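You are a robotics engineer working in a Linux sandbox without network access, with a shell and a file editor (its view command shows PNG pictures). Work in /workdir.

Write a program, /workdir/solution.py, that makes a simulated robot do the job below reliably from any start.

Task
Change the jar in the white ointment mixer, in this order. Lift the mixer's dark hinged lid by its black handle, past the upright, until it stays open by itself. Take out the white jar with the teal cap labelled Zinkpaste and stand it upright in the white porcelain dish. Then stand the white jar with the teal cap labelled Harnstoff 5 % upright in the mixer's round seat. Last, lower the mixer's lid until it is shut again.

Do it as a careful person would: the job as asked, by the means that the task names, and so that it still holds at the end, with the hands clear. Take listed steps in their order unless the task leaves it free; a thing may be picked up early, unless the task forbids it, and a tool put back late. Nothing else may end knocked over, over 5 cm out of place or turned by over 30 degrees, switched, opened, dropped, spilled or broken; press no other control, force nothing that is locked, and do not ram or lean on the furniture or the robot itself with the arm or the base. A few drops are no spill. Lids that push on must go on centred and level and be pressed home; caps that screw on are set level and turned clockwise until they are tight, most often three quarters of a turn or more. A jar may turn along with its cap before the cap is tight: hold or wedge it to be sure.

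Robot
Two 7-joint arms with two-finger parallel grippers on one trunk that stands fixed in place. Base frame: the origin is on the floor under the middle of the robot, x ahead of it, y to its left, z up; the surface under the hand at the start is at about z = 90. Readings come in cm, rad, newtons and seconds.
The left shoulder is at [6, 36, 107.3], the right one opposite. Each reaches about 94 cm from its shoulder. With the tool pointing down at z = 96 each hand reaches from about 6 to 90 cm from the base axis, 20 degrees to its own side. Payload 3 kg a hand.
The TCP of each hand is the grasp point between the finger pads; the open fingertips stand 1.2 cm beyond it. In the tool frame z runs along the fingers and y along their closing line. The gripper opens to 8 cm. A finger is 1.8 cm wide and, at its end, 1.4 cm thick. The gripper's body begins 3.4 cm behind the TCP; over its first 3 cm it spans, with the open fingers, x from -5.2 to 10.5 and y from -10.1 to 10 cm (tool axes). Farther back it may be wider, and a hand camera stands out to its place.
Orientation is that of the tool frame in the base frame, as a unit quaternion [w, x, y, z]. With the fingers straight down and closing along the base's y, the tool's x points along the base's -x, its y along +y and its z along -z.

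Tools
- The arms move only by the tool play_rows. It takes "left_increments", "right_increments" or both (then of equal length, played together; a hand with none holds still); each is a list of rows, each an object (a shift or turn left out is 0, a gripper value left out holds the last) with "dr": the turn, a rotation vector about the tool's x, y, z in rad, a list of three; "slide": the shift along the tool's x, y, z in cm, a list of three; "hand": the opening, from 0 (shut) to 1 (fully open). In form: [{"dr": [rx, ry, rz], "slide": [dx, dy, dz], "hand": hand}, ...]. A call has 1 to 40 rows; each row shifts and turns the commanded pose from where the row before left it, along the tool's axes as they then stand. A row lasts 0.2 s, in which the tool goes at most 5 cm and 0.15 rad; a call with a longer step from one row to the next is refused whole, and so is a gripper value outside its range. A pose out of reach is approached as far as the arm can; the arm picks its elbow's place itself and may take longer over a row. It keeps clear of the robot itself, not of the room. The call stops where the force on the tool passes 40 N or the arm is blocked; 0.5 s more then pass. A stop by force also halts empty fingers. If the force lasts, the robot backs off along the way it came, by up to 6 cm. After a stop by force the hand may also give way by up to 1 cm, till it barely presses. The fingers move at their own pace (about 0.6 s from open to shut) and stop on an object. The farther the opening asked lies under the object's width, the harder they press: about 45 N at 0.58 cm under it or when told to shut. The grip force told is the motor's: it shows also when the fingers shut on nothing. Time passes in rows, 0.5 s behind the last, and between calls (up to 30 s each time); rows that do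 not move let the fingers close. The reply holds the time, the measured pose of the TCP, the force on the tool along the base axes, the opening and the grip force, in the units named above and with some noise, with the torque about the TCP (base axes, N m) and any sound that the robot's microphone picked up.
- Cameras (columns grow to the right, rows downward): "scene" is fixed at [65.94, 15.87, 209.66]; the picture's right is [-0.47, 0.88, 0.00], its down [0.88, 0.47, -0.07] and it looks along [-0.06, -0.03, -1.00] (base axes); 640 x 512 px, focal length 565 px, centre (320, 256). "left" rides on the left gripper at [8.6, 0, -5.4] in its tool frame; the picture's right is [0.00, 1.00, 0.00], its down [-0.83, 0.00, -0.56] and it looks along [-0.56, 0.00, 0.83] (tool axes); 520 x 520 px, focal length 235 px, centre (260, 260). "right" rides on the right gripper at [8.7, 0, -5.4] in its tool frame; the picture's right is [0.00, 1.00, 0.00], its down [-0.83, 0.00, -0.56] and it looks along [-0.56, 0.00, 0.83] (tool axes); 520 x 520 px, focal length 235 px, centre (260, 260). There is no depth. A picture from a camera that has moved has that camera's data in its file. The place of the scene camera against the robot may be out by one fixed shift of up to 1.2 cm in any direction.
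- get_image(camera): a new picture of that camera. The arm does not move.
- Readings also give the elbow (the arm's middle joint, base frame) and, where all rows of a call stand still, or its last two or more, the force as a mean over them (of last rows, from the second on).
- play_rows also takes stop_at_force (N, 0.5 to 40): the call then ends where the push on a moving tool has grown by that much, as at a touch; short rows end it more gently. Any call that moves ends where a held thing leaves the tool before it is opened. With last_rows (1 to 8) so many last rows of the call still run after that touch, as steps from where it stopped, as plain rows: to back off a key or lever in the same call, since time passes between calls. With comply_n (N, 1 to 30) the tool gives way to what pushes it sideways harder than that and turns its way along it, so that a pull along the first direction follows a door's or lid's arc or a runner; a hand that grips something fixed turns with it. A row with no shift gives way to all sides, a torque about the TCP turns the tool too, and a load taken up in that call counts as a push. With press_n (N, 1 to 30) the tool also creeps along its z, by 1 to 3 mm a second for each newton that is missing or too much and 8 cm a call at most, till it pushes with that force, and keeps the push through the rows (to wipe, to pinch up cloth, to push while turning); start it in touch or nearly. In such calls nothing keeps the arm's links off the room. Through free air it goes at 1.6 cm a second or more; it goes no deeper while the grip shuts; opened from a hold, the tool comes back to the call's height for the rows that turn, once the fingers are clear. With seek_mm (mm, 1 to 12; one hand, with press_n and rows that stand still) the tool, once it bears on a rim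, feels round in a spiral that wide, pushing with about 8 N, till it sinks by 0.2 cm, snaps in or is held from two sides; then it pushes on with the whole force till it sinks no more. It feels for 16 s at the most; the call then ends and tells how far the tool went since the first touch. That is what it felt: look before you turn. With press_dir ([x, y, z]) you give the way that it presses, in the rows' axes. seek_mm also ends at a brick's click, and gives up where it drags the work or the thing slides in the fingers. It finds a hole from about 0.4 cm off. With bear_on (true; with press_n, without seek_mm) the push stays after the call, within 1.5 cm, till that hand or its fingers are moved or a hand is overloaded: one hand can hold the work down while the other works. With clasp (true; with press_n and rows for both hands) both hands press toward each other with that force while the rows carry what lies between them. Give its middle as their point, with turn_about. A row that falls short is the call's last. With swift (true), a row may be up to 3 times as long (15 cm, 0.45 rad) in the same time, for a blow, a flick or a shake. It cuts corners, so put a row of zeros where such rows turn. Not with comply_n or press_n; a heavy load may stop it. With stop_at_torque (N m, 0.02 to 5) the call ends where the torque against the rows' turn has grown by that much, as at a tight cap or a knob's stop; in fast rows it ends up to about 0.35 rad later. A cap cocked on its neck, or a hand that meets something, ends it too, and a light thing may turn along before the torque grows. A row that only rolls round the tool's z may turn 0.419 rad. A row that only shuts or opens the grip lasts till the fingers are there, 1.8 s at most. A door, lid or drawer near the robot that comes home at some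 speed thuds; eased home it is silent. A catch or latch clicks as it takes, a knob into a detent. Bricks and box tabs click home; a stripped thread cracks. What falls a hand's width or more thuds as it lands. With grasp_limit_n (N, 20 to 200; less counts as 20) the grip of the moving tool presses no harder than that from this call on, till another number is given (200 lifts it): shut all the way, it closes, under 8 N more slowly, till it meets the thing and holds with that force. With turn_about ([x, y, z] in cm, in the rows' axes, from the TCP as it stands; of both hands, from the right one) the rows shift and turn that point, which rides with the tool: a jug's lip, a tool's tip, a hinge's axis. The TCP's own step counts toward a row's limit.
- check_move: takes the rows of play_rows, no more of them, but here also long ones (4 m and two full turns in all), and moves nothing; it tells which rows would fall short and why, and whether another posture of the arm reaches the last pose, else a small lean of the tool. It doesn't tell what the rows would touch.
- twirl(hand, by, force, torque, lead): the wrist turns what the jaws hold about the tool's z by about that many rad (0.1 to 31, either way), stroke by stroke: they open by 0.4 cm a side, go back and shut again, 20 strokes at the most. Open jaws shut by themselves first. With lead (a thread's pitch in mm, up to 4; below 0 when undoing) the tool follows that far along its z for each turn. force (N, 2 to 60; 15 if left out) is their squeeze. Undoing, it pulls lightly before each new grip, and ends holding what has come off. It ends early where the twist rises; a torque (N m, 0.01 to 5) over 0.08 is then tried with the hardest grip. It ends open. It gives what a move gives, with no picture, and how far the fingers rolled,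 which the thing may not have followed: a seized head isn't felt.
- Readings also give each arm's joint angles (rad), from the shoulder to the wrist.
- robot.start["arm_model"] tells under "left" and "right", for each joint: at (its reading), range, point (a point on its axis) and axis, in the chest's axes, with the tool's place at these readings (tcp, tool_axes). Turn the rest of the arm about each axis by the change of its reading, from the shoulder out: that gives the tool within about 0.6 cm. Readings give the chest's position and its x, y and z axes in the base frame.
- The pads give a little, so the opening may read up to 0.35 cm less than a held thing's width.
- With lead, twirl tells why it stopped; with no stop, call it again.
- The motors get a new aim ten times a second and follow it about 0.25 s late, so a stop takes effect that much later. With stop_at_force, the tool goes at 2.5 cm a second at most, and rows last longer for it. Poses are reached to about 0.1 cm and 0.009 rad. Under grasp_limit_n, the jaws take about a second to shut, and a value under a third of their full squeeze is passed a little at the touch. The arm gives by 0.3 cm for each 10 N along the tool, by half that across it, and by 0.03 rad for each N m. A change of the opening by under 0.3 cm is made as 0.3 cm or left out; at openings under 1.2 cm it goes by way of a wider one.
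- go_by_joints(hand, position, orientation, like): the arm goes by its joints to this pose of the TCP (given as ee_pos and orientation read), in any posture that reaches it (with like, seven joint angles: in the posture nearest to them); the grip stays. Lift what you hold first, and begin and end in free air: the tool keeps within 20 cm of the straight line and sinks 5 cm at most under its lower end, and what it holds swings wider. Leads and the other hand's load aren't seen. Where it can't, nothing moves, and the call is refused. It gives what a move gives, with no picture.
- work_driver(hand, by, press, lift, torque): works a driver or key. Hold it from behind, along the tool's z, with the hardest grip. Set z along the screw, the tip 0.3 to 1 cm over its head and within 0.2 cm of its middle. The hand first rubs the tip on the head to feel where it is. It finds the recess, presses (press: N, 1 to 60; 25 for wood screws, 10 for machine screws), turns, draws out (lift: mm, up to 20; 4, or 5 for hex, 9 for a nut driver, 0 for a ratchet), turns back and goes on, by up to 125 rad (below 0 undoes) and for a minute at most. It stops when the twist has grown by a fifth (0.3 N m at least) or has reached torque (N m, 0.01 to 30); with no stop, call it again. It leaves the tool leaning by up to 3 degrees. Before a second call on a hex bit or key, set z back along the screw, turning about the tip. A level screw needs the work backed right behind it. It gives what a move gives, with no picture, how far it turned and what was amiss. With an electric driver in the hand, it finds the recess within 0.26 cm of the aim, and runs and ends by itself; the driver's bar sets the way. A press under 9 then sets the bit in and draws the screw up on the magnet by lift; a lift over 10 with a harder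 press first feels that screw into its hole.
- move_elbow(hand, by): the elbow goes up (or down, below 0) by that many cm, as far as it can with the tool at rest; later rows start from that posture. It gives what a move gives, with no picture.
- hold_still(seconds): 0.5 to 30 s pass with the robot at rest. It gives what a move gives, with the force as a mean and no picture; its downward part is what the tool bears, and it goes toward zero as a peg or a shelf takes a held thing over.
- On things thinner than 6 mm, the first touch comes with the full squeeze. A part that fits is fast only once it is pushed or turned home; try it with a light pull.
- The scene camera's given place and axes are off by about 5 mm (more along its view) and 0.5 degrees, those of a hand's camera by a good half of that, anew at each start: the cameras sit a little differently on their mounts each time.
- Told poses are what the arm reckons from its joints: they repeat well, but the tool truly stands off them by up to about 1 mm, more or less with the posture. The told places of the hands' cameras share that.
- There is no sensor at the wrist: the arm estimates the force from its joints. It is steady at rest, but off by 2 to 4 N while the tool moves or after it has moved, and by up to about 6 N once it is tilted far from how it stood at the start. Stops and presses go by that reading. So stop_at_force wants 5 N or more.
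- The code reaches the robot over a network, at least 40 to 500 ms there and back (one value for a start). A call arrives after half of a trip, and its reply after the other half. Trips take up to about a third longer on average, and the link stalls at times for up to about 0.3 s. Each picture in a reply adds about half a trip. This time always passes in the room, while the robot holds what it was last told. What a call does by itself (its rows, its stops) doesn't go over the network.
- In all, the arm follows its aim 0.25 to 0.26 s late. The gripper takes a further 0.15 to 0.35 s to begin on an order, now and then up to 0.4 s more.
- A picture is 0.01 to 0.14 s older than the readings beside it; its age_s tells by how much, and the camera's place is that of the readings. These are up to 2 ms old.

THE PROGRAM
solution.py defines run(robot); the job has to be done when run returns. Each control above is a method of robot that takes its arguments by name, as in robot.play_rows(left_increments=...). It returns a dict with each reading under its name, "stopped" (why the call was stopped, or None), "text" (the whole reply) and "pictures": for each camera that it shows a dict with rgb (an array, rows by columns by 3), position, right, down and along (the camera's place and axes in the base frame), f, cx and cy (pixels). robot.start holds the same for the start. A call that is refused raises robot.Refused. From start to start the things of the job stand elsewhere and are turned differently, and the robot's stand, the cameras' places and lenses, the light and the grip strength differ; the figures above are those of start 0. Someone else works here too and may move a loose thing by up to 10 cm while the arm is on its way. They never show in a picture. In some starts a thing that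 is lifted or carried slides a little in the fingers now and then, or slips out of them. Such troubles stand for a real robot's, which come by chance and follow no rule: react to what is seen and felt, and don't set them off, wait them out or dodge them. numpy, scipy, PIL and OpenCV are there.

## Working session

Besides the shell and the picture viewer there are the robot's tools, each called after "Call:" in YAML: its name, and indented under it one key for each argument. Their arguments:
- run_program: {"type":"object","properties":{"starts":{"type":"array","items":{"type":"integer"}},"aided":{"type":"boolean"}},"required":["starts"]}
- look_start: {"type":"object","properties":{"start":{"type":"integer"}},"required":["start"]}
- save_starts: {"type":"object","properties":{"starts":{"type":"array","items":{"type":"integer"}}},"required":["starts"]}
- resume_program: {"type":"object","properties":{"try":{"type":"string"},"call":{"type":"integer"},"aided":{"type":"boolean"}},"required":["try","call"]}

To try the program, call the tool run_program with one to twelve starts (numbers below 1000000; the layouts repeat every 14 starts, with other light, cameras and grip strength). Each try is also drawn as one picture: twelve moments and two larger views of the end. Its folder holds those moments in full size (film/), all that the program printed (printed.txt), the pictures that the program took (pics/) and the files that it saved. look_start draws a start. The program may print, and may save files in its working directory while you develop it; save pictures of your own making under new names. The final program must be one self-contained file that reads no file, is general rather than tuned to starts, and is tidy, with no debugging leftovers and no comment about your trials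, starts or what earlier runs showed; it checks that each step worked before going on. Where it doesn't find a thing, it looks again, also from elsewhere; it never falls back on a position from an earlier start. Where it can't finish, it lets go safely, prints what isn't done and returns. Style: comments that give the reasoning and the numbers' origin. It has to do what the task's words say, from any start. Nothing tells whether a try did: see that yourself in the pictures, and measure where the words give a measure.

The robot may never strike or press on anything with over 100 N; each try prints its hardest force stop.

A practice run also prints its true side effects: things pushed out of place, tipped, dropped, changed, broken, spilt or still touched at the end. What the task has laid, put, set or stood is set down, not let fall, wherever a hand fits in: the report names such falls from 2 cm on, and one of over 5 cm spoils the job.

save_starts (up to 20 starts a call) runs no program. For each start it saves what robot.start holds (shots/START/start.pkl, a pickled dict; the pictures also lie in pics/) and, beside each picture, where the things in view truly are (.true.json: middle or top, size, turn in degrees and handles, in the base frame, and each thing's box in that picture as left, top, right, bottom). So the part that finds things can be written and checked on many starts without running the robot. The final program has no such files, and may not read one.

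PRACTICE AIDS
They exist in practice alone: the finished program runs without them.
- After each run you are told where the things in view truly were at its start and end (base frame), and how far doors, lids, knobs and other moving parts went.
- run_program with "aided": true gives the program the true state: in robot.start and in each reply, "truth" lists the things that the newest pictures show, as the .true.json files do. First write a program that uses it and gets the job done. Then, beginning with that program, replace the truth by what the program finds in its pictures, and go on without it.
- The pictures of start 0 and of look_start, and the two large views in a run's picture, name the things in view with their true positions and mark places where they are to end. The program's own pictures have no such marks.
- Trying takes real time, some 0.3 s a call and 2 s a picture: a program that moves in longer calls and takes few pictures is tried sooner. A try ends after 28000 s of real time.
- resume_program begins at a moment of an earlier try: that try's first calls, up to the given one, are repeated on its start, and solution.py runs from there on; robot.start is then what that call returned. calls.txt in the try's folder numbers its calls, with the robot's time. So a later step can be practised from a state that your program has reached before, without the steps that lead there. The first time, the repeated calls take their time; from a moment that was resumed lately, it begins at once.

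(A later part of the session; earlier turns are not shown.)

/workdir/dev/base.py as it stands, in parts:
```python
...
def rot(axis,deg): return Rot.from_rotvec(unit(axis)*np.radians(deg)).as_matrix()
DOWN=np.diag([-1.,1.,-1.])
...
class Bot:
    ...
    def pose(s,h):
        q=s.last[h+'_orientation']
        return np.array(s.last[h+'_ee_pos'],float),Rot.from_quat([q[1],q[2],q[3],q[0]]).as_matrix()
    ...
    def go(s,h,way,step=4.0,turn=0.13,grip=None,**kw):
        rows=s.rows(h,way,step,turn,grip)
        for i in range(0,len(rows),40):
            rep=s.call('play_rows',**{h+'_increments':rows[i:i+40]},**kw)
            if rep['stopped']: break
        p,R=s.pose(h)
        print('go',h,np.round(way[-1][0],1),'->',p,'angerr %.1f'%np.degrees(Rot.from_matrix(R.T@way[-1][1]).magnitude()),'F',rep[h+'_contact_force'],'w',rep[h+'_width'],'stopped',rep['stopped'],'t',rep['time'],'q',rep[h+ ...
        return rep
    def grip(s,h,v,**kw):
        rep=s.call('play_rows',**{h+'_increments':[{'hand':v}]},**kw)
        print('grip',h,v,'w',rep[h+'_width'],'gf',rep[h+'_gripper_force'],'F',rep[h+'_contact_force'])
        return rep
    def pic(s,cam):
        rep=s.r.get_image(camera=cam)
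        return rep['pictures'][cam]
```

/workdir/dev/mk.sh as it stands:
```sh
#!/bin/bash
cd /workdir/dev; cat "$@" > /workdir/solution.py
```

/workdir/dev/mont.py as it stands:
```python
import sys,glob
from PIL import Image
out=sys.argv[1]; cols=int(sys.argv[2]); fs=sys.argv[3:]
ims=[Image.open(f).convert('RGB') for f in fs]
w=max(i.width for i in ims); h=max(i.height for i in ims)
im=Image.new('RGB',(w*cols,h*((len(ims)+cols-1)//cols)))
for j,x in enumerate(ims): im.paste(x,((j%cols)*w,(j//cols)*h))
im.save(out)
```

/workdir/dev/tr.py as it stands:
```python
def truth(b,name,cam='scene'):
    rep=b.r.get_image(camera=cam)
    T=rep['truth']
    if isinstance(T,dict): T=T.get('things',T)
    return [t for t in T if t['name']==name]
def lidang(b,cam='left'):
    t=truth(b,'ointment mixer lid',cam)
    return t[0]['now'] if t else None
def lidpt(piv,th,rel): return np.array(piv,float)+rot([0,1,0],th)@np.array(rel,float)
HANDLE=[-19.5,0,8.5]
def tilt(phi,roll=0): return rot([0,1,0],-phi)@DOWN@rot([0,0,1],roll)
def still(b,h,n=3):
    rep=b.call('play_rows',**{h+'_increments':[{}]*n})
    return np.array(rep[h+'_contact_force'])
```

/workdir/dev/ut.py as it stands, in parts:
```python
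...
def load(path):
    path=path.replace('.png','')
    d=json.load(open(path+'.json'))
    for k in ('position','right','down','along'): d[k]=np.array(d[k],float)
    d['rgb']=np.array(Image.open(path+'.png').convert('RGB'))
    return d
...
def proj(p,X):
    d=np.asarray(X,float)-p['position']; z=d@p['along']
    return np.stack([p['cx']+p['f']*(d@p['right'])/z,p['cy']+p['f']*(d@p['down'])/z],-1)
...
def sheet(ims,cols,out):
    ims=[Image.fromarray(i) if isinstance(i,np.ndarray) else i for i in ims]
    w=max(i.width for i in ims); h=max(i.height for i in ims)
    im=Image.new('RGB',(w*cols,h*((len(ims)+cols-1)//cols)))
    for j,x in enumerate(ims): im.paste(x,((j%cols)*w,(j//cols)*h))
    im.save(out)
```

Call:
run_program:
  starts: [0]
  aided: true

```text
start 0: the program ran to its end; ended at 52 s after 39 calls; force stops 1, the hardest at 50 N; side effects: mixer lid is still touched; picture: runs/004_start0/film.png
truly, at the start (base frame, cm): ointment mixer lid middle [72.3, 30.0, 109.6], turned to -0.0 degrees (shut 0.0, open 100.0); catch dish top [82.6, -4.1, 90.7], turned 18.0 degrees; mixing jar middle [48.0, 11.0, 93.6], turned -90.0 degrees; lid middle [48.0, 11.0, 96.8], turned -90.0 degrees
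truly, at the end (base frame, cm): ointment mixer lid middle [81.1, 30.0, 117.2], turned to 58.2 degrees (shut 0.0, open 100.0); mixing jar middle [71.5, 30.0, 105.4], turned -90.0 degrees; catch dish top [82.6, -4.1, 90.7], turned 18.0 degrees; mixing jar middle [48.0, 11.0, 93.6], turned -90.0 degrees; mixer cup seat top [71.5, 30.0, 101.7], turned -90.0 degrees; lid middle [71.5, 30.0, 108.6], turned -90.0 degrees; zinc oxide jar middle [91.6, 20.0, 148.3], turned -97.0 degrees; mixer cup middle [71.5, 30.0, 101.4], turned to 0.0 degrees (shut 0.0, open 360.0); ointment mixer middle [70.0, 30.0, 97.5], turned -90.0 degrees; zinc oxide jar middle [91.5, 7.1, 148.3], turned -90.0 degrees; ointment mixer start key middle [58.0, 28.0, 100.1], slid to -0.0 (shut 0.0, open 0.2); ointment mixer plug middle [102.8, 14.0, 104.0], turned -90.0 degrees; ointment mixer stop key middle [58.0, 23.5, 100.1], slid to -0.0 (shut 0.0, open 0.2); ointment mixer power switch middle [57.9, 18.5, 100.3], turned to -12.0 degrees (shut -12.0, open 12.0); lid middle [91.5, 7.1, 154.2], turned -90.0 degrees; ointment mixer cord middle [95.6, 16.5, 92.6]
truly, parts that move: ointment mixer lid turns from 0 (shut) to 100 (open) degrees: -0 at the start, -0 to 58.2 on the way, 58.2 at the end; ointment mixer start key slides from 0 (shut) to 2 (open) mm: -0 at the start, -0 to -0 on the way, -0 at the end; ointment mixer stop key slides from 0 (shut) to 2 (open) mm: -0 at the start, -0 to -0 on the way, -0 at the end; ointment mixer power switch turns from -12 (shut) to 12 (open) degrees: -12 at the start, -12 to -12 on the way, -12 at the end; ointment mixer time dial turns from 0 (shut) to 180 (open) degrees: 0 at the start, 0 to 0 on the way, 0 at the end; making bench first unit first drawer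 slides from 0 (shut) to 430 (open) mm: 0 at the start, 0 to 0 on the way, 0 at the end; mixer cup turns from 0 (shut) to 360 (open) degrees: 0 at the start, 0 to 0 on the way, 0 at the end
eft 0 w 0.97 gf 23.3 F [-4.7, 1.2, 1.3]
go left [ 70.7  30.  122.9] -> [ 70.73  30.   122.85] angerr 0.6 F [-4.1, -1.8, 0.5] w 0.97 stopped None t 19.9 q [0.464, -0.049, -0.36, 1.948, -0.113, 0.618, -1.405]
   th 30 true 30.2 F [-4.1 -2.4  0.8] tang -2.8 [0.1, -0.37, -0.02]
grip left 0.24 w 1.89 gf 0.5 F [-4.1, -0.6, -0.4]
   loose 29.1 [-3.9 -0.4 -0.8] 29.1
grip left 0 w 0.97 gf 23.9 F [-3.2, -1.1, -0.1]
go left [ 75.6  30.  125.6] -> [ 75.55  30.04 125.53] angerr 0.4 F [-2.9, 2.6, 0.4] w 0.97 stopped None t 30.7 q [0.433, 0.136, -0.361, 1.63, 0.0, 0.833, -1.489]
   th 45 true 45.0 F [-2.3  2.5  0.1] tang -2.1 [-0.01, -0.14, 0.02]
grip left 0.24 w 1.89 gf 0.7 F [-1.2, 0.2, 0.5]
   loose 43.9 [-1.4  0.1  0.6] 43.9
grip left 0 w 0.97 gf 25.0 F [-1.1, 0.1, 1.1]
go left [ 79.2  30.  126.6] -> [ 79.16  29.91 126.63] angerr 0.5 F [-1.1, -3.9, -2.2] w 0.97 stopped None t 40.9 q [0.358, 0.354, -0.347, 1.253, 0.108, 1.126, -1.545]
   th 55 true 55.2 F [-1.3 -3.7 -1.9] tang -1.7 [0.03, -0.24, -0.05]
grip left 0.24 w 1.87 gf 0.0 F [-1.0, -0.7, 0.6]
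   loose 55.1 [-0.9 -0.6  0.7] 55.1
grip left 0 w 0.97 gf 24.2 F [-1.1, -0.6, 0.7]
go left [ 81.   30.  126.9] -> [ 80.27  30.02 126.86] angerr 2.4 F [-2.4, 1.1, 0.9] w 0.97 stopped stopped in row 6 (left hand): the force on the tool passed its limit at 50 N (the readings are from after the stop); the commanded pose is now the measured one t 50.5 q [0.321, 0.445, -0.34, 1.094, 0.136, 1.236, -1.555]
   th 60 true 58.2 F [-1.8  0.6  0.6] tang -1.7 [0.22, -0.37, 0.05]
time: 50.5
left_ee_pos: [80.27, 30.02, 126.86]
left_orientation: [0.137, 0.696, 0.692, 0.137]
left_contact_force: [-2.4, 1.1, 0.9]
left_ft_torque: [0.23, -0.36, 0.07]
left_width: 0.97
left_gripper_force: 24.6
left_joint angles: [0.321, 0.445, -0.34, 1.094, 0.136, 1.236, -1.555]
left_elbow: [26.39, 32.11, 132.51]
right_ee_pos: [40.75, -5.48, 137.72]
right_orientation: [0.0, 0.001, 1.0, 0.0]
right_contact_force: [-0.7, 0.0, 1.5]
right_ft_torque: [0.09, 0.04, -0.31]
right_width: 8.0
right_gripper_force: 0.1
right_joint angles: [0.572, -0.171, 0.124, 1.459, 0.023, 1.852, 0.705]
right_elbow: [7.69, -33.69, 139.8]
left joints allow a turn about the tool's z of: [2.094, -3.84]
chest position: [0.0, -0.0, 107.3]
chest axes: [[1.0, 0.0, 0.0], [0.0, 1.0, 0.0], [0.0, 0.0, 1.0]]
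stops so far: 1, the hardest at 50 N
stopped in row 6 (left hand): the force on the tool passed its limit at 50 N (the readings are from after the stop); the commanded pose is now the measured one
```

```bash
cd /workdir; cat $(ls -d runs/* | tail -1)/printed.txt
```

```text
go left [ 63.8  30.  114.2] -> [ 63.83  30.   114.27] angerr 0.2 F [-3.2, -0.5, 1.2] w 2.37 stopped None t 4.3 q [0.333, -0.197, -0.274, 2.403, -0.515, 0.162, -1.051]
grip left 0 w 0.97 gf 25.2 F [-2.7, -0.4, 0.9]
go left [ 65.6  30.  117.5] -> [ 65.47  29.98 117.42] angerr 0.2 F [-5.3, -0.2, 0.5] w 0.97 stopped None t 8.4 q [0.408, -0.19, -0.312, 2.286, -0.365, 0.323, -1.19]
   th 10 true 9.7 F [-5.1 -0.5  0.6] tang -2.3 [0.21, -0.31, 0.03]
grip left 0.24 w 1.99 gf 0.8 F [-3.2, -0.9, -0.5]
   loose 8.5 [-3.2 -0.5 -0.3] 8.6
grip left 0 w 0.97 gf 23.3 F [-4.7, 1.2, 1.3]
go left [ 70.7  30.  122.9] -> [ 70.73  30.   122.85] angerr 0.6 F [-4.1, -1.8, 0.5] w 0.97 stopped None t 19.9 q [0.464, -0.049, -0.36, 1.948, -0.113, 0.618, -1.405]
   th 30 true 30.2 F [-4.1 -2.4  0.8] tang -2.8 [0.1, -0.37, -0.02]
grip left 0.24 w 1.89 gf 0.5 F [-4.1, -0.6, -0.4]
   loose 29.1 [-3.9 -0.4 -0.8] 29.1
grip left 0 w 0.97 gf 23.9 F [-3.2, -1.1, -0.1]
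go left [ 75.6  30.  125.6] -> [ 75.55  30.04 125.53] angerr 0.4 F [-2.9, 2.6, 0.4] w 0.97 stopped None t 30.7 q [0.433, 0.136, -0.361, 1.63, 0.0, 0.833, -1.489]
   th 45 true 45.0 F [-2.3  2.5  0.1] tang -2.1 [-0.01, -0.14, 0.02]
grip left 0.24 w 1.89 gf 0.7 F [-1.2, 0.2, 0.5]
   loose 43.9 [-1.4  0.1  0.6] 43.9
grip left 0 w 0.97 gf 25.0 F [-1.1, 0.1, 1.1]
go left [ 79.2  30.  126.6] -> [ 79.16  29.91 126.63] angerr 0.5 F [-1.1, -3.9, -2.2] w 0.97 stopped None t 40.9 q [0.358, 0.354, -0.347, 1.253, 0.108, 1.126, -1.545]
   th 55 true 55.2 F [-1.3 -3.7 -1.9] tang -1.7 [0.03, -0.24, -0.05]
grip left 0.24 w 1.87 gf 0.0 F [-1.0, -0.7, 0.6]
   loose 55.1 [-0.9 -0.6  0.7] 55.1
grip left 0 w 0.97 gf 24.2 F [-1.1, -0.6, 0.7]
go left [ 81.   30.  126.9] -> [ 80.27  30.02 126.86] angerr 2.4 F [-2.4, 1.1, 0.9] w 0.97 stopped stopped in row 6 (left hand): the force on the tool passed its limit at 50 N (the readings are from after the stop); the commanded pose is now the measured one t 50.5 q [0.321, 0.445, -0.34, 1.094, 0.136, 1.236, -1.555]
   th 60 true 58.2 F [-1.8  0.6  0.6] tang -1.7 [0.22, -0.37, 0.05]
time: 50.5
left_ee_pos: [80.27, 30.02, 126.86]
left_orientation: [0.137, 0.696, 0.692, 0.137]
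left_contact_force: [-2.4, 1.1, 0.9]
left_ft_torque: [0.23, -0.36, 0.07]
left_width: 0.97
left_gripper_force: 24.6
left_joint angles: [0.321, 0.445, -0.34, 1.094, 0.136, 1.236, -1.555]
left_elbow: [26.39, 32.11, 132.51]
right_ee_pos: [40.75, -5.48, 137.72]
right_orientation: [0.0, 0.001, 1.0, 0.0]
right_contact_force: [-0.7, 0.0, 1.5]
right_ft_torque: [0.09, 0.04, -0.31]
right_width: 8.0
right_gripper_force: 0.1
right_joint angles: [0.572, -0.171, 0.124, 1.459, 0.023, 1.852, 0.705]
right_elbow: [7.69, -33.69, 139.8]
left joints allow a turn about the tool's z of: [2.094, -3.84]
chest position: [0.0, -0.0, 107.3]
chest axes: [[1.0, 0.0, 0.0], [0.0, 1.0, 0.0], [0.0, 0.0, 1.0]]
stops so far: 1, the hardest at 50 N
stopped in row 6 (left hand): the force on the tool passed its limit at 50 N (the readings are from after the stop); the commanded pose is now the measured one
```

```bash
cd /workdir/dev; sed -i "s/^        print('go',h,/        if VERB: print('go',h,/; s/^        print('grip',h,/        if VERB: print('grip',h,/" base.py; sed -i "s/^DOWN=/VERB=True\nDOWN=/" base.py; cat > e2.py <<'EOF'
VERB=False
def run(robot):
    b=Bot(robot); L='left'
    piv=truth(b,'ointment mixer lid')[0]['pivot']
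    H=lidpt(piv,0,HANDLE)
    R=tilt(45,90)
    b.go(L,[(H-R[:,2]*12,R),(H-R[:,2]*0.3,R)],grip=0.3)
    F0=still(b,L)
    b.grip(L,0,grasp_limit_n=25)
    prev=0
    def P(t):
        R=tilt(45+min(t,50)*0.7-t,90)
        return lidpt(piv,t,HANDLE)-R[:,2]*0.3,R
    out=[]
    for th in (10,36,42,48,54):
        way=[P(t) for t in np.linspace(prev,th,9)[1:]]
        rep=b.go(L,way); prev=th
        F=still(b,L); a=np.radians(th+23.55)
        a0=lidang(b)
        if rep['stopped']: print(rep['stopped']); break
        if th==10: out.append('F %.1f'%((F-F0)@[np.sin(a),0,np.cos(a)])); continue
        b.grip(L,0.24); still(b,L,10); out.append((a0,lidang(b)))
        b.grip(L,0)
    print(out)
EOF
./mk.sh base.py tr.py e2.py
```

```text
(no output)
```

Call:
run_program:
  starts: [1,2,10,14]
  aided: true

```text
start 1: the program ran to its end; ended at 46 s after 35 calls; force stops 0; side effects: mixer lid is still touched; picture: runs/005_start1/film.png
truly, at the start (base frame, cm): ointment mixer lid middle [72.3, 25.0, 109.6], turned to -0.0 degrees (shut 0.0, open 100.0); catch dish top [72.8, -1.3, 90.7], turned 12.0 degrees; mixing jar middle [48.0, 6.0, 93.6], turned -90.0 degrees
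truly, at the end (base frame, cm): ointment mixer lid middle [80.3, 25.0, 117.0], turned to 54.1 degrees (shut 0.0, open 100.0); mixing jar middle [71.5, 25.0, 105.4], turned -90.0 degrees; catch dish top [72.8, -1.3, 90.7], turned 12.0 degrees; mixing jar middle [48.0, 6.0, 93.6], turned -90.0 degrees; mixer cup seat top [71.5, 25.0, 101.7], turned -90.0 degrees; lid middle [71.5, 25.0, 108.6], turned -90.0 degrees; mixer cup middle [71.5, 25.0, 101.4], turned to -0.0 degrees (shut 0.0, open 360.0); ointment mixer middle [70.0, 25.0, 97.5], turned -90.0 degrees; ointment mixer start key middle [58.0, 23.0, 100.1], slid to -0.0 (shut 0.0, open 0.2); ointment mixer stop key middle [58.0, 18.5, 100.1], slid to -0.0 (shut 0.0, open 0.2); ointment mixer power switch middle [57.9, 13.5, 100.3], turned to -12.0 degrees (shut -12.0, open 12.0); ointment mixer plug middle [102.8, 9.0, 104.0], turned -90.0 degrees; ointment mixer time dial middle [54.0, 19.0, 96.0], turned to 0.0 degrees (shut 0.0, open 180.0); ointment mixer cord middle [95.6, 11.5, 92.6]; porcelain dish middle [72.8, -1.3, 92.1], turned 12.0 degrees
truly, parts that move: ointment mixer lid turns from 0 (shut) to 100 (open) degrees: -0 at the start, -0 to 54.1 on the way, 54.1 at the end; ointment mixer start key slides from 0 (shut) to 2 (open) mm: -0 at the start, -0 to -0 on the way, -0 at the end; ointment mixer stop key slides from 0 (shut) to 2 (open) mm: -0 at the start, -0 to -0 on the way, -0 at the end; ointment mixer power switch turns from -12 (shut) to 12 (open) degrees: -12 at the start, -12 to -12 on the way, -12 at the end; ointment mixer time dial turns from 0 (shut) to 180 (open) degrees: 0 at the start, 0 to 0 on the way, 0 at the end; making bench first unit first drawer slides from 0 (shut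) to 430 (open) mm: 0 at the start, 0 to 0 on the way, 0 at the end; mixer cup turns from 0 (shut) to 360 (open) degrees: -0 at the start, -0 to -0 on the way, -0 at the end
['F -3.2', (36.2, 35.0), (42.0, 41.0), (47.9, 46.9), (54.0, 54.1)]

start 2: the program ran to its end; ended at 48 s after 35 calls; force stops 0; side effects: mixer lid is still touched; picture: runs/005_start2/film.png
truly, at the start (base frame, cm): ointment mixer lid middle [72.3, 25.0, 109.6], turned to -0.0 degrees (shut 0.0, open 100.0); catch dish top [69.8, -3.5, 90.7], turned -176.0 degrees; mixing jar middle [48.0, 6.0, 93.6], turned -90.0 degrees; lid middle [48.0, 6.0, 96.8], turned -90.0 degrees; ointment mixer power switch middle [57.9, 13.5, 100.3], turned to -12.0 degrees (shut -12.0, open 12.0)
truly, at the end (base frame, cm): ointment mixer lid middle [80.3, 25.0, 117.0], turned to 54.1 degrees (shut 0.0, open 100.0); mixing jar middle [71.5, 25.0, 105.4], turned -90.0 degrees; catch dish top [69.8, -3.5, 90.7], turned -176.0 degrees; mixing jar middle [48.0, 6.0, 93.6], turned -90.0 degrees; mixer cup seat top [71.5, 25.0, 101.7], turned -90.0 degrees; lid middle [71.5, 25.0, 108.6], turned -90.0 degrees; urea jar middle [91.4, 27.8, 148.3], turned -100.0 degrees; mixer cup middle [71.5, 25.0, 101.4], turned to -0.0 degrees (shut 0.0, open 360.0); urea jar middle [91.4, 40.7, 148.3], turned -99.0 degrees; ointment mixer middle [70.0, 25.0, 97.5], turned -90.0 degrees; zinc oxide jar middle [91.5, 2.1, 148.3], turned -90.0 degrees; ointment mixer start key middle [58.0, 23.0, 100.1], slid to -0.0 (shut 0.0, open 0.2); ointment mixer stop key middle [58.0, 18.5, 100.1], slid to -0.0 (shut 0.0, open 0.2); ointment mixer power switch middle [57.9, 13.5, 100.3], turned to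 -12.0 degrees (shut -12.0, open 12.0); ointment mixer plug middle [102.8, 9.0, 104.0], turned -90.0 degrees; ointment mixer time dial middle [54.0, 19.0, 96.0], turned to 0.0 degrees (shut 0.0, open 180.0)
truly, parts that move: ointment mixer lid turns from 0 (shut) to 100 (open) degrees: -0 at the start, -0 to 54.2 on the way, 54.1 at the end; ointment mixer power switch turns from -12 (shut) to 12 (open) degrees: -12 at the start, -12 to -12 on the way, -12 at the end; ointment mixer start key slides from 0 (shut) to 2 (open) mm: -0 at the start, -0 to -0 on the way, -0 at the end; ointment mixer stop key slides from 0 (shut) to 2 (open) mm: -0 at the start, -0 to -0 on the way, -0 at the end; ointment mixer time dial turns from 0 (shut) to 180 (open) degrees: 0 at the start, 0 to 0 on the way, 0 at the end; making bench first unit first drawer slides from 0 (shut) to 430 (open) mm: 0 at the start, 0 to 0 on the way, 0 at the end; mixer cup turns from 0 (shut) to 360 (open) degrees: -0 at the start, -0 to -0 on the way, -0 at the end
['F -2.4', (36.0, 34.6), (42.1, 40.9), (48.2, 47.0), (54.1, 54.1)]

start 10: the program ran to its end; ended at 64 s after 35 calls; force stops 0; side effects: mixer lid is still touched; picture: runs/005_start10/film.png
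truly, at the start (base frame, cm): ointment mixer lid middle [77.3, 30.0, 109.6], turned to -0.0 degrees (shut 0.0, open 100.0); catch dish top [65.5, -5.6, 90.7], turned -91.0 degrees; mixing jar middle [53.0, 11.0, 93.6], turned -90.0 degrees; lid middle [53.0, 11.0, 96.8], turned -90.0 degrees
truly, at the end (base frame, cm): ointment mixer lid middle [85.3, 30.0, 117.0], turned to 53.8 degrees (shut 0.0, open 100.0); mixing jar middle [76.5, 30.0, 105.4], turned -90.0 degrees; catch dish top [65.5, -5.6, 90.7], turned -91.0 degrees; mixing jar middle [53.0, 11.0, 93.6], turned -90.0 degrees; mixer cup seat top [76.5, 30.0, 101.7], turned -90.0 degrees; lid middle [76.5, 30.0, 108.6], turned -90.0 degrees; zinc oxide jar middle [96.6, 20.0, 148.3], turned -97.0 degrees; mixer cup middle [76.5, 30.0, 101.4], turned to -0.0 degrees (shut 0.0, open 360.0); ointment mixer middle [75.0, 30.0, 97.5], turned -90.0 degrees; ointment mixer start key middle [63.0, 28.0, 100.1], slid to -0.0 (shut 0.0, open 0.2); ointment mixer stop key middle [63.0, 23.5, 100.1], slid to -0.0 (shut 0.0, open 0.2); ointment mixer power switch middle [62.9, 18.5, 100.3], turned to -12.0 degrees (shut -12.0, open 12.0); ointment mixer plug middle [107.8, 14.0, 104.0], turned -90.0 degrees; ointment mixer time dial middle [59.0, 24.0, 96.0], turned to 0.0 degrees (shut 0.0, open 180.0); ointment mixer cord middle [100.6, 16.5, 92.6]; lid middle [53.0, 11.0, 96.8], turned -90.0 degrees
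truly, parts that move: ointment mixer lid turns from 0 (shut) to 100 (open) degrees: -0 at the start, -0 to 53.8 on the way, 53.8 at the end; ointment mixer start key slides from 0 (shut) to 2 (open) mm: -0 at the start, -0 to -0 on the way, -0 at the end; ointment mixer stop key slides from 0 (shut) to 2 (open) mm: -0 at the start, -0 to -0 on the way, -0 at the end; ointment mixer power switch turns from -12 (shut) to 12 (open) degrees: -12 at the start, -12 to -12 on the way, -12 at the end; ointment mixer time dial turns from 0 (shut) to 180 (open) degrees: 0 at the start, 0 to 0 on the way, 0 at the end; making bench first unit first drawer slides from 0 (shut) to 430 (open) mm: 0 at the start, 0 to 0 on the way, 0 at the end; mixer cup turns from 0 (shut) to 360 (open) degrees: -0 at the start, -0 to -0 on the way, -0 at the end
['F -2.8', (36.0, 34.6), (42.3, 41.1), (48.1, 46.8), (53.8, 52.7)]

start 14: the program ran to its end; ended at 55 s after 35 calls; force stops 0; side effects: mixer lid is still touched; picture: runs/005_start14/film.png
truly, at the start (base frame, cm): ointment mixer lid middle [72.3, 30.0, 109.6], turned to -0.0 degrees (shut 0.0, open 100.0); catch dish top [82.6, -4.1, 90.7], turned 18.0 degrees; mixing jar middle [48.0, 11.0, 93.6], turned -90.0 degrees
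truly, at the end (base frame, cm): ointment mixer lid middle [80.3, 30.0, 117.0], turned to 54.3 degrees (shut 0.0, open 100.0); mixing jar middle [71.5, 30.0, 105.4], turned -90.0 degrees; catch dish top [82.6, -4.1, 90.7], turned 18.0 degrees; mixing jar middle [48.0, 11.0, 93.6], turned -90.0 degrees; mixer cup seat top [71.5, 30.0, 101.7], turned -90.0 degrees; lid middle [71.5, 30.0, 108.6], turned -90.0 degrees; urea jar middle [91.4, 32.8, 148.3], turned -100.0 degrees; zinc oxide jar middle [91.6, 20.0, 148.3], turned -97.0 degrees; mixer cup middle [71.5, 30.0, 101.4], turned to -0.0 degrees (shut 0.0, open 360.0); ointment mixer middle [70.0, 30.0, 97.5], turned -90.0 degrees; lid middle [91.6, 20.0, 154.2], turned -97.0 degrees; zinc oxide jar middle [91.5, 7.1, 148.3], turned -90.0 degrees; ointment mixer start key middle [58.0, 28.0, 100.1], slid to -0.0 (shut 0.0, open 0.2); ointment mixer stop key middle [58.0, 23.5, 100.1], slid to -0.0 (shut 0.0, open 0.2); ointment mixer power switch middle [57.9, 18.5, 100.3], turned to -12.0 degrees (shut -12.0, open 12.0); ointment mixer plug middle [102.8, 14.0, 104.0], turned -90.0 degrees
truly, parts that move: ointment mixer lid turns from 0 (shut) to 100 (open) degrees: -0 at the start, -0 to 54.3 on the way, 54.3 at the end; ointment mixer start key slides from 0 (shut) to 2 (open) mm: -0 at the start, -0 to -0 on the way, -0 at the end; ointment mixer stop key slides from 0 (shut) to 2 (open) mm: -0 at the start, -0 to -0 on the way, -0 at the end; ointment mixer power switch turns from -12 (shut) to 12 (open) degrees: -12 at the start, -12 to -12 on the way, -12 at the end; ointment mixer time dial turns from 0 (shut) to 180 (open) degrees: 0 at the start, 0 to 0 on the way, 0 at the end; making bench first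 unit first drawer slides from 0 (shut) to 430 (open) mm: 0 at the start, 0 to 0 on the way, 0 at the end; mixer cup turns from 0 (shut) to 360 (open) degrees: -0 at the start, -0 to -0 on the way, -0 at the end
['F -0.4', (36.4, 35.1), (42.3, 41.1), (48.1, 47.0), (54.3, 52.9)]
```

```bash
cd /workdir/dev; cat > e3.py <<'EOF'
def run(robot):
    b=Bot(robot); L='left'; R='right'
    b.go(L,[([50,22,128],DOWN)],grip=0.12)
    # right camera looking along +y, level
    Q=rot([0,0,1],90)@rot([0,1,0],-56)@DOWN
    cam=np.array([8.7,0,-5.4])
    b.go(R,[([45,-12,137],DOWN),(np.array([50,-6,134])-Q@cam,Q)])
    b.pic(R); print(b.pose(L))
    b.go(L,[([50,22,128],DOWN@rot([0,0,1],90))]); b.pic(R); print(b.pose(L))
    b.go(L,[([50,22,128],DOWN@rot([0,0,1],180))]); b.pic(R); print(b.pose(L))
    b.go(L,[([50,22,128],DOWN@rot([0,0,1],90))]);
    b.go(L,[([50,22,128],DOWN@rot([0,0,1],0))]);
    b.go(L,[([50,22,128],DOWN@rot([0,0,1],-90))]); b.pic(R); print(b.pose(L))
EOF
./mk.sh base.py tr.py e3.py
```

```text
(no output)
```

Call:
run_program:
  starts: [0]
  aided: true

```text
start 0: the program ran to its end; ended at 24 s after 11 calls; force stops 0; side effects: none; picture: runs/006_start0/film.png
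truly, at the start (base frame, cm): ointment mixer lid middle [72.3, 30.0, 109.6], turned to -0.0 degrees (shut 0.0, open 100.0); catch dish top [82.6, -4.1, 90.7], turned 18.0 degrees; mixing jar middle [48.0, 11.0, 93.6], turned -90.0 degrees; lid middle [48.0, 11.0, 96.8], turned -90.0 degrees
truly, at the end (base frame, cm): ointment mixer lid middle [72.3, 30.0, 109.6], turned to -0.0 degrees (shut 0.0, open 100.0); catch dish top [82.6, -4.1, 90.7], turned 18.0 degrees; mixing jar middle [48.0, 11.0, 93.6], turned -90.0 degrees; ointment mixer stop key middle [58.0, 23.5, 100.1], slid to -0.0 (shut 0.0, open 0.2); ointment mixer power switch middle [57.9, 18.5, 100.3], turned to -12.0 degrees (shut -12.0, open 12.0); ointment mixer start key middle [58.0, 28.0, 100.1], slid to -0.0 (shut 0.0, open 0.2); ointment mixer time dial middle [54.0, 24.0, 96.0], turned to 0.0 degrees (shut 0.0, open 180.0); lid middle [48.0, 11.0, 96.8], turned -90.0 degrees; ointment mixer middle [70.0, 30.0, 97.5], turned -90.0 degrees; zinc oxide jar middle [91.5, 7.1, 148.3], turned -90.0 degrees; salicylic acid jar middle [91.6, -5.7, 148.3], turned -76.0 degrees; lid middle [91.5, 7.1, 154.2], turned -90.0 degrees
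truly, parts that move: ointment mixer lid turns from 0 (shut) to 100 (open) degrees: -0 at the start, -0 to -0 on the way, -0 at the end; ointment mixer stop key slides from 0 (shut) to 2 (open) mm: -0 at the start, -0 to -0 on the way, -0 at the end; ointment mixer power switch turns from -12 (shut) to 12 (open) degrees: -12 at the start, -12 to -12 on the way, -12 at the end; ointment mixer start key slides from 0 (shut) to 2 (open) mm: -0 at the start, -0 to -0 on the way, -0 at the end; ointment mixer time dial turns from 0 (shut) to 180 (open) degrees: 0 at the start, 0 to 0 on the way, 0 at the end
go left [ 50  22 128] -> [ 49.97  22.02 127.98] angerr 0.0 F [-0.9, 0.9, 0.7] w 1.01 stopped None t 1.7 q [0.103, -0.288, 0.169, 1.843, 0.049, 1.585, 0.265]
go right [ 50.    3.3 138.2] -> [ 50.06   3.4  138.26] angerr 0.2 F [0.0, -0.6, 4.7] w 8.0 stopped None t 5.7 q [0.82, -0.178, -0.257, 1.761, 0.86, 1.098, -1.246]
(array([ 50.02,  21.97, 127.98]), array([[-9.99992e-01,  3.99998e-06,  3.99998e-03],
       [-3.99998e-06,  9.99998e-01, -1.99999e-03],
       [-3.99998e-03, -1.99999e-03, -9.99990e-01]]))
go left [ 50  22 128] -> [ 50.02  21.98 128.02] angerr 0.1 F [-0.7, 0.4, -0.9] w 1.01 stopped None t 9.3 q [0.286, -0.281, 0.017, 1.838, 0.007, 1.587, -1.267]
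(array([ 50.02,  21.98, 128.02]), array([[-1.00030109e-06,  9.99999000e-01, -1.41442574e-03],
       [ 9.99999000e-01, -1.00030109e-06, -1.41442574e-03],
       [-1.41442574e-03, -1.41442574e-03, -9.99997999e-01]]))
go left [ 50  22 128] -> [ 50.02  21.96 127.99] angerr 0.2 F [1.1, -0.3, -0.2] w 1.01 stopped None t 13.0 q [0.464, -0.284, -0.127, 1.84, -0.037, 1.587, -2.8]
(array([ 50.02,  21.96, 127.99]), array([[ 0.999996  ,  0.00199799, -0.00200199],
       [ 0.00200199, -0.999996  ,  0.00199799],
       [-0.00199799, -0.00200199, -0.999996  ]]))
go left [ 50  22 128] -> [ 50.03  21.99 127.98] angerr 0.3 F [-1.3, 0.4, 0.5] w 1.01 stopped None t 16.6 q [0.283, -0.281, 0.019, 1.838, 0.009, 1.587, -1.267]
go left [ 50  22 128] -> [ 50.01  21.98 128.  ] angerr 0.3 F [-0.5, 0.1, -0.9] w 1.01 stopped None t 19.9 q [0.103, -0.286, 0.171, 1.84, 0.044, 1.587, 0.265]
go left [ 50  22 128] -> [ 50.01  22.01 127.97] angerr 0.2 F [-0.1, 1.7, -0.7] w 1.01 stopped None t 23.2 q [-0.089, -0.302, 0.325, 1.841, 0.093, 1.587, 1.792]
(array([ 50.01,  22.01, 127.97]), array([[-0.00282785, -0.999995  ,  0.00141642],
       [-0.999995  ,  0.00282985,  0.00141242],
       [-0.00141642, -0.00141242, -0.999998  ]]))
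```

```bash
cd /workdir; python3 - <<'EOF'
import sys,glob; sys.path.insert(0,'dev')
from ut import *
fs=sorted(glob.glob('runs/006_start0/pics/*_right.png'))[1:]
ims=[]
for f in fs[:2]:
    p=load(f)
    # rectify on the plane y=22, 25 px per cm
    k=25; xs=np.arange(-15*k,15*k)/k; zs=np.arange(30*k,-4*k,-1)/k
    X,Z=np.meshgrid(xs,zs); P=np.stack([50+X,0*X+22,128+Z],-1)
    uv=proj(p,P).astype(np.float32)-0.5
    im=Image.fromarray(cv2.remap(p['rgb'],uv[...,0],uv[...,1],cv2.INTER_CUBIC)); d=ImageDraw.Draw(im)
    for x in range(-14,15,2):
        for z in range(-2,30,2):
            a,b=(x+15)*k,(30-z)*k; d.ellipse([a-1,b-1,a+1,b+1],fill='red')
            if x==-14: d.text((a-20,b-5),str(z),fill='yellow')
            if z==-2: d.text((a-5,b+8),str(x),fill='yellow')
    ims.append(im)
sheet(ims,2,'pics/a.png')
EOF
```

```text
(no output)
```

View /workdir/pics/a.png

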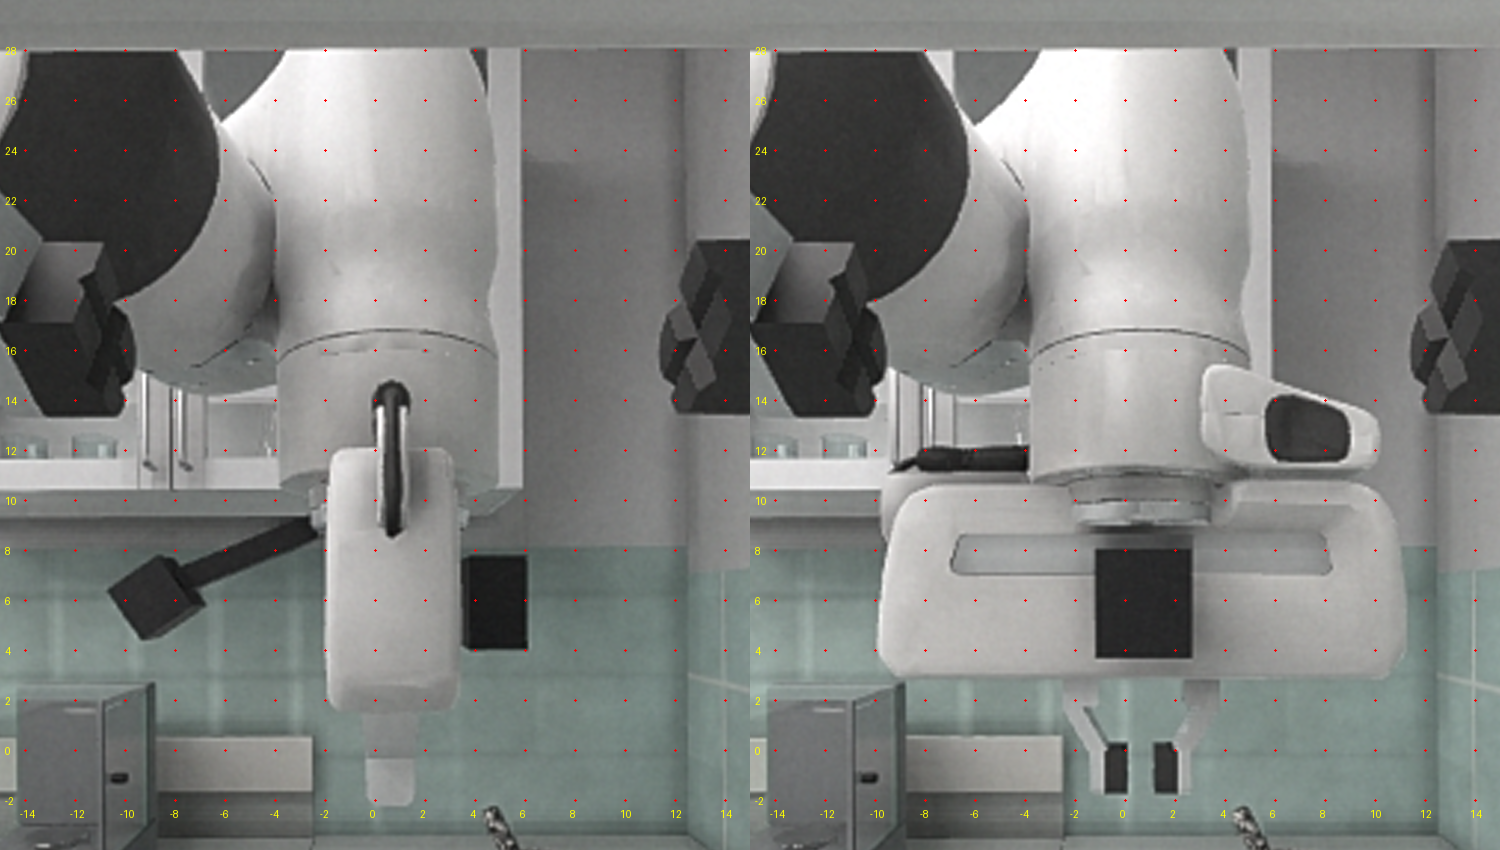

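```bash
cd /workdir/dev; cat > e4.py <<'EOF'
def hookpose(piv,t,psi,gap=0.0,deep=-0.2):
    R=tilt(psi-t)
    return lidpt(piv,t,HANDLE)+R[:,2]*deep+R[:,0]*(1.45+gap),R
def wallpose(piv,t,back=0.0):
    R=tilt(np.interp(t,[66,100],[88,70]))
    return lidpt(piv,t,[-19.0,12.1,0.8])-R[:,2]*back,R
def run(robot):
    b=Bot(robot); L='left'
    piv=truth(b,'ointment mixer lid')[0]['pivot']
    p,R=hookpose(piv,0,45)
    b.go(L,[(p+[-6,0,8],R),(p+[-1.2,0,2],R)],grip=0)
    b.go(L,[(p+[-1.2,0,0],R),(p+[-0.3,0,0],R)],stop_at_force=8); b.pic(L)
    prev=0
    for th in (10,30,50,60,66):
        way=[hookpose(piv,t,45+t*50/66) for t in np.linspace(prev,th,7)[1:]]
        rep=b.go(L,way,stop_at_force=10); prev=th
        print('   th',th,'true',lidang(b),b.last['left_ft_torque'])
        if rep['stopped']: return
    b.go(L,[hookpose(piv,66,95,0.25),hookpose(piv,66,95,0.25,-5)],stop_at_force=10); print('   free',lidang(b))
    p,R=wallpose(piv,66,7)
    b.go(L,[(p+[-3,-6,6],tilt(60)),(p,R)],grip=0.4); print('   ',lidang(b))
    b.go(L,[wallpose(piv,66)],stop_at_force=10); print('   ',lidang(b))
    b.grip(L,0,grasp_limit_n=20)
    prev=66
    for th in (80,90,96,99):
        rep=b.go(L,[wallpose(piv,t) for t in np.linspace(prev,th,5)[1:]],stop_at_force=10); prev=th
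        print('   th',th,'true',lidang(b),b.last['left_ft_torque'])
        if rep['stopped']: break
    b.grip(L,0.3)
    b.go(L,[wallpose(piv,prev,12)]); print('   ',lidang(b))
    b.go(L,[([piv[0]-16,piv[1],122],tilt(0))],grip=1); b.pic(L)
    b.go(L,[([piv[0]-14,piv[1],116],tilt(25))]); b.pic(L)
    b.pic('scene')
EOF
./mk.sh base.py tr.py e4.py
```

```text
(no output)
```

Call:
run_program:
  starts: [10]
  aided: true

```text
start 10: the program ran to its end; ended at 9 s after 6 calls; force stops 0; side effects: mixer lid is still touched; picture: runs/007_start10/film.png
truly, at the start (base frame, cm): ointment mixer lid middle [77.3, 30.0, 109.6], turned to -0.0 degrees (shut 0.0, open 100.0); catch dish top [65.5, -5.6, 90.7], turned -91.0 degrees; mixing jar middle [53.0, 11.0, 93.6], turned -90.0 degrees; lid middle [53.0, 11.0, 96.8], turned -90.0 degrees
truly, at the end (base frame, cm): ointment mixer lid middle [77.3, 30.0, 109.6], turned to 0.1 degrees (shut 0.0, open 100.0); catch dish top [65.5, -5.6, 90.7], turned -91.0 degrees; mixing jar middle [53.0, 11.0, 93.6], turned -90.0 degrees; ointment mixer start key middle [63.0, 28.0, 100.1], slid to -0.0 (shut 0.0, open 0.2); ointment mixer stop key middle [63.0, 23.5, 100.1], slid to -0.0 (shut 0.0, open 0.2); ointment mixer power switch middle [62.9, 18.5, 100.3], turned to -12.0 degrees (shut -12.0, open 12.0); ointment mixer middle [75.0, 30.0, 97.5], turned -90.0 degrees; ointment mixer time dial middle [59.0, 24.0, 96.0], turned to 0.0 degrees (shut 0.0, open 180.0); lid middle [53.0, 11.0, 96.8], turned -90.0 degrees; making bench first unit first drawer middle [71.0, 33.0, 72.4], slid to 0.0 (shut 0.0, open 43.0); ointment mixer cord middle [100.6, 16.5, 92.6]; porcelain dish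 middle [65.5, -5.6, 92.1], turned -91.0 degrees; ointment mixer plug middle [107.8, 14.0, 104.0], turned -90.0 degrees
truly, parts that move: ointment mixer lid turns from 0 (shut) to 100 (open) degrees: -0 at the start, -0 to 0.1 on the way, 0.1 at the end; ointment mixer start key slides from 0 (shut) to 2 (open) mm: -0 at the start, -0 to -0 on the way, -0 at the end; ointment mixer stop key slides from 0 (shut) to 2 (open) mm: -0 at the start, -0 to -0 on the way, -0 at the end; ointment mixer power switch turns from -12 (shut) to 12 (open) degrees: -12 at the start, -12 to -12 on the way, -12 at the end; ointment mixer time dial turns from 0 (shut) to 180 (open) degrees: 0 at the start, 0 to 0 on the way, 0 at the end; making bench first unit first drawer slides from 0 (shut) to 430 (open) mm: 0 at the start, 0 to 0 on the way, 0 at the end
go left [ 66.6  30.  115.1] -> [ 66.54  30.01 115.2 ] angerr 0.1 F [-1.6, -1.1, 1.5] w 0.0 stopped None t 3.7 q [-0.164, -0.131, 0.243, 2.325, -0.199, 0.166, 0.272]
go left [ 67.5  30.  113.1] -> [ 67.58  30.08 113.02] angerr 0.1 F [-1.3, -2.1, 2.3] w 0.0 stopped None t 6.0 q [-0.199, -0.072, 0.265, 2.314, -0.286, 0.119, 0.344]
go left [ 69.6  30.  116.4] -> [ 67.84  29.98 113.26] angerr 2.1 F [-4.3, -1.1, 0.1] w 0.0 stopped stopped in row 2 (left hand): the force on the tool changed by as much as was asked; the commanded pose now lies on the row's line, as far along as the tool got t 8.3 q [-0.195, -0.066, 0.265, 2.3, -0.279, 0.136, 0.337]
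   th 10 true 0.1 [0.12, -0.06, -0.12]
```

```bash
cd /workdir; R=$(ls -d runs/* | tail -1); head -c 2200 $R/printed.txt;  F=($(ls $R/pics/*.png)); n=${#F[@]}; echo $n; python3 dev/mont.py pics/a.png 3 ${F[4]} ${F[9]} ${F[11]} ${F[12]} ${F[$((n-3))]} ${F[$((n-2))]}
```

```text
go left [ 66.6  30.  115.1] -> [ 66.54  30.01 115.2 ] angerr 0.1 F [-1.6, -1.1, 1.5] w 0.0 stopped None t 3.7 q [-0.164, -0.131, 0.243, 2.325, -0.199, 0.166, 0.272]
go left [ 67.5  30.  113.1] -> [ 67.58  30.08 113.02] angerr 0.1 F [-1.3, -2.1, 2.3] w 0.0 stopped None t 6.0 q [-0.199, -0.072, 0.265, 2.314, -0.286, 0.119, 0.344]
go left [ 69.6  30.  116.4] -> [ 67.84  29.98 113.26] angerr 2.1 F [-4.3, -1.1, 0.1] w 0.0 stopped stopped in row 2 (left hand): the force on the tool changed by as much as was asked; the commanded pose now lies on the row's line, as far along as the tool got t 8.3 q [-0.195, -0.066, 0.265, 2.3, -0.279, 0.136, 0.337]
   th 10 true 0.1 [0.12, -0.06, -0.12]
6
```

View /workdir/pics/a.png

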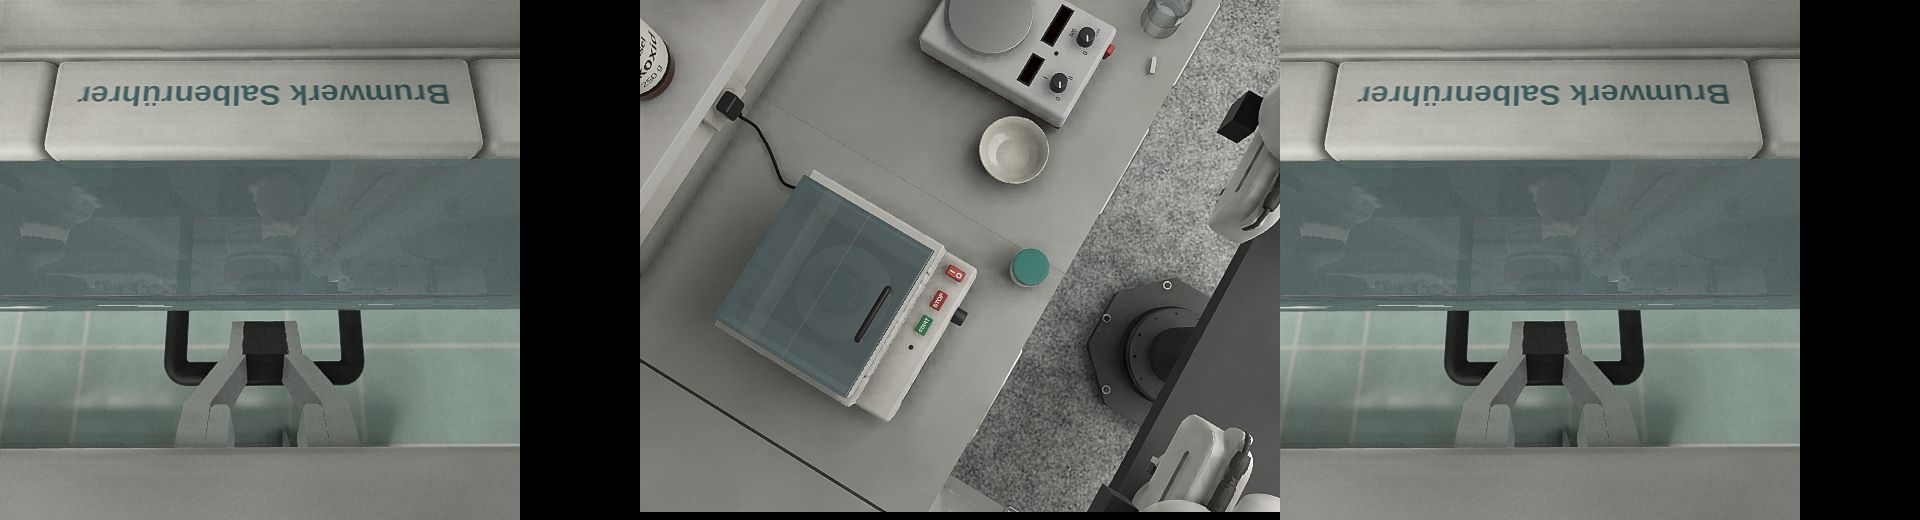

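```bash
cd /workdir/dev; sed -i 's/rep=b.go(L,way,stop_at_force=10)/rep=b.go(L,way,stop_at_force=22)/; s/5)\[1:\]\],stop_at_force=10)/5)[1:]],stop_at_force=18)/' e4.py; ./mk.sh base.py tr.py e4.py; cat > show.sh <<'EOF'
#!/bin/bash
# show.sh cols idx... : montage of the last run's pictures (negative from the end)
cd /workdir; R=${RUN:-$(ls -dt runs/* | head -1)}; F=($(ls $R/pics/*.png)); c=$1; shift; L=""
for i in "$@"; do L="$L ${F[$i]}"; done; python3 dev/mont.py pics/a.png $c $L; echo ${#F[@]} $L
EOF
chmod +x show.sh
```

```text
(no output)
```

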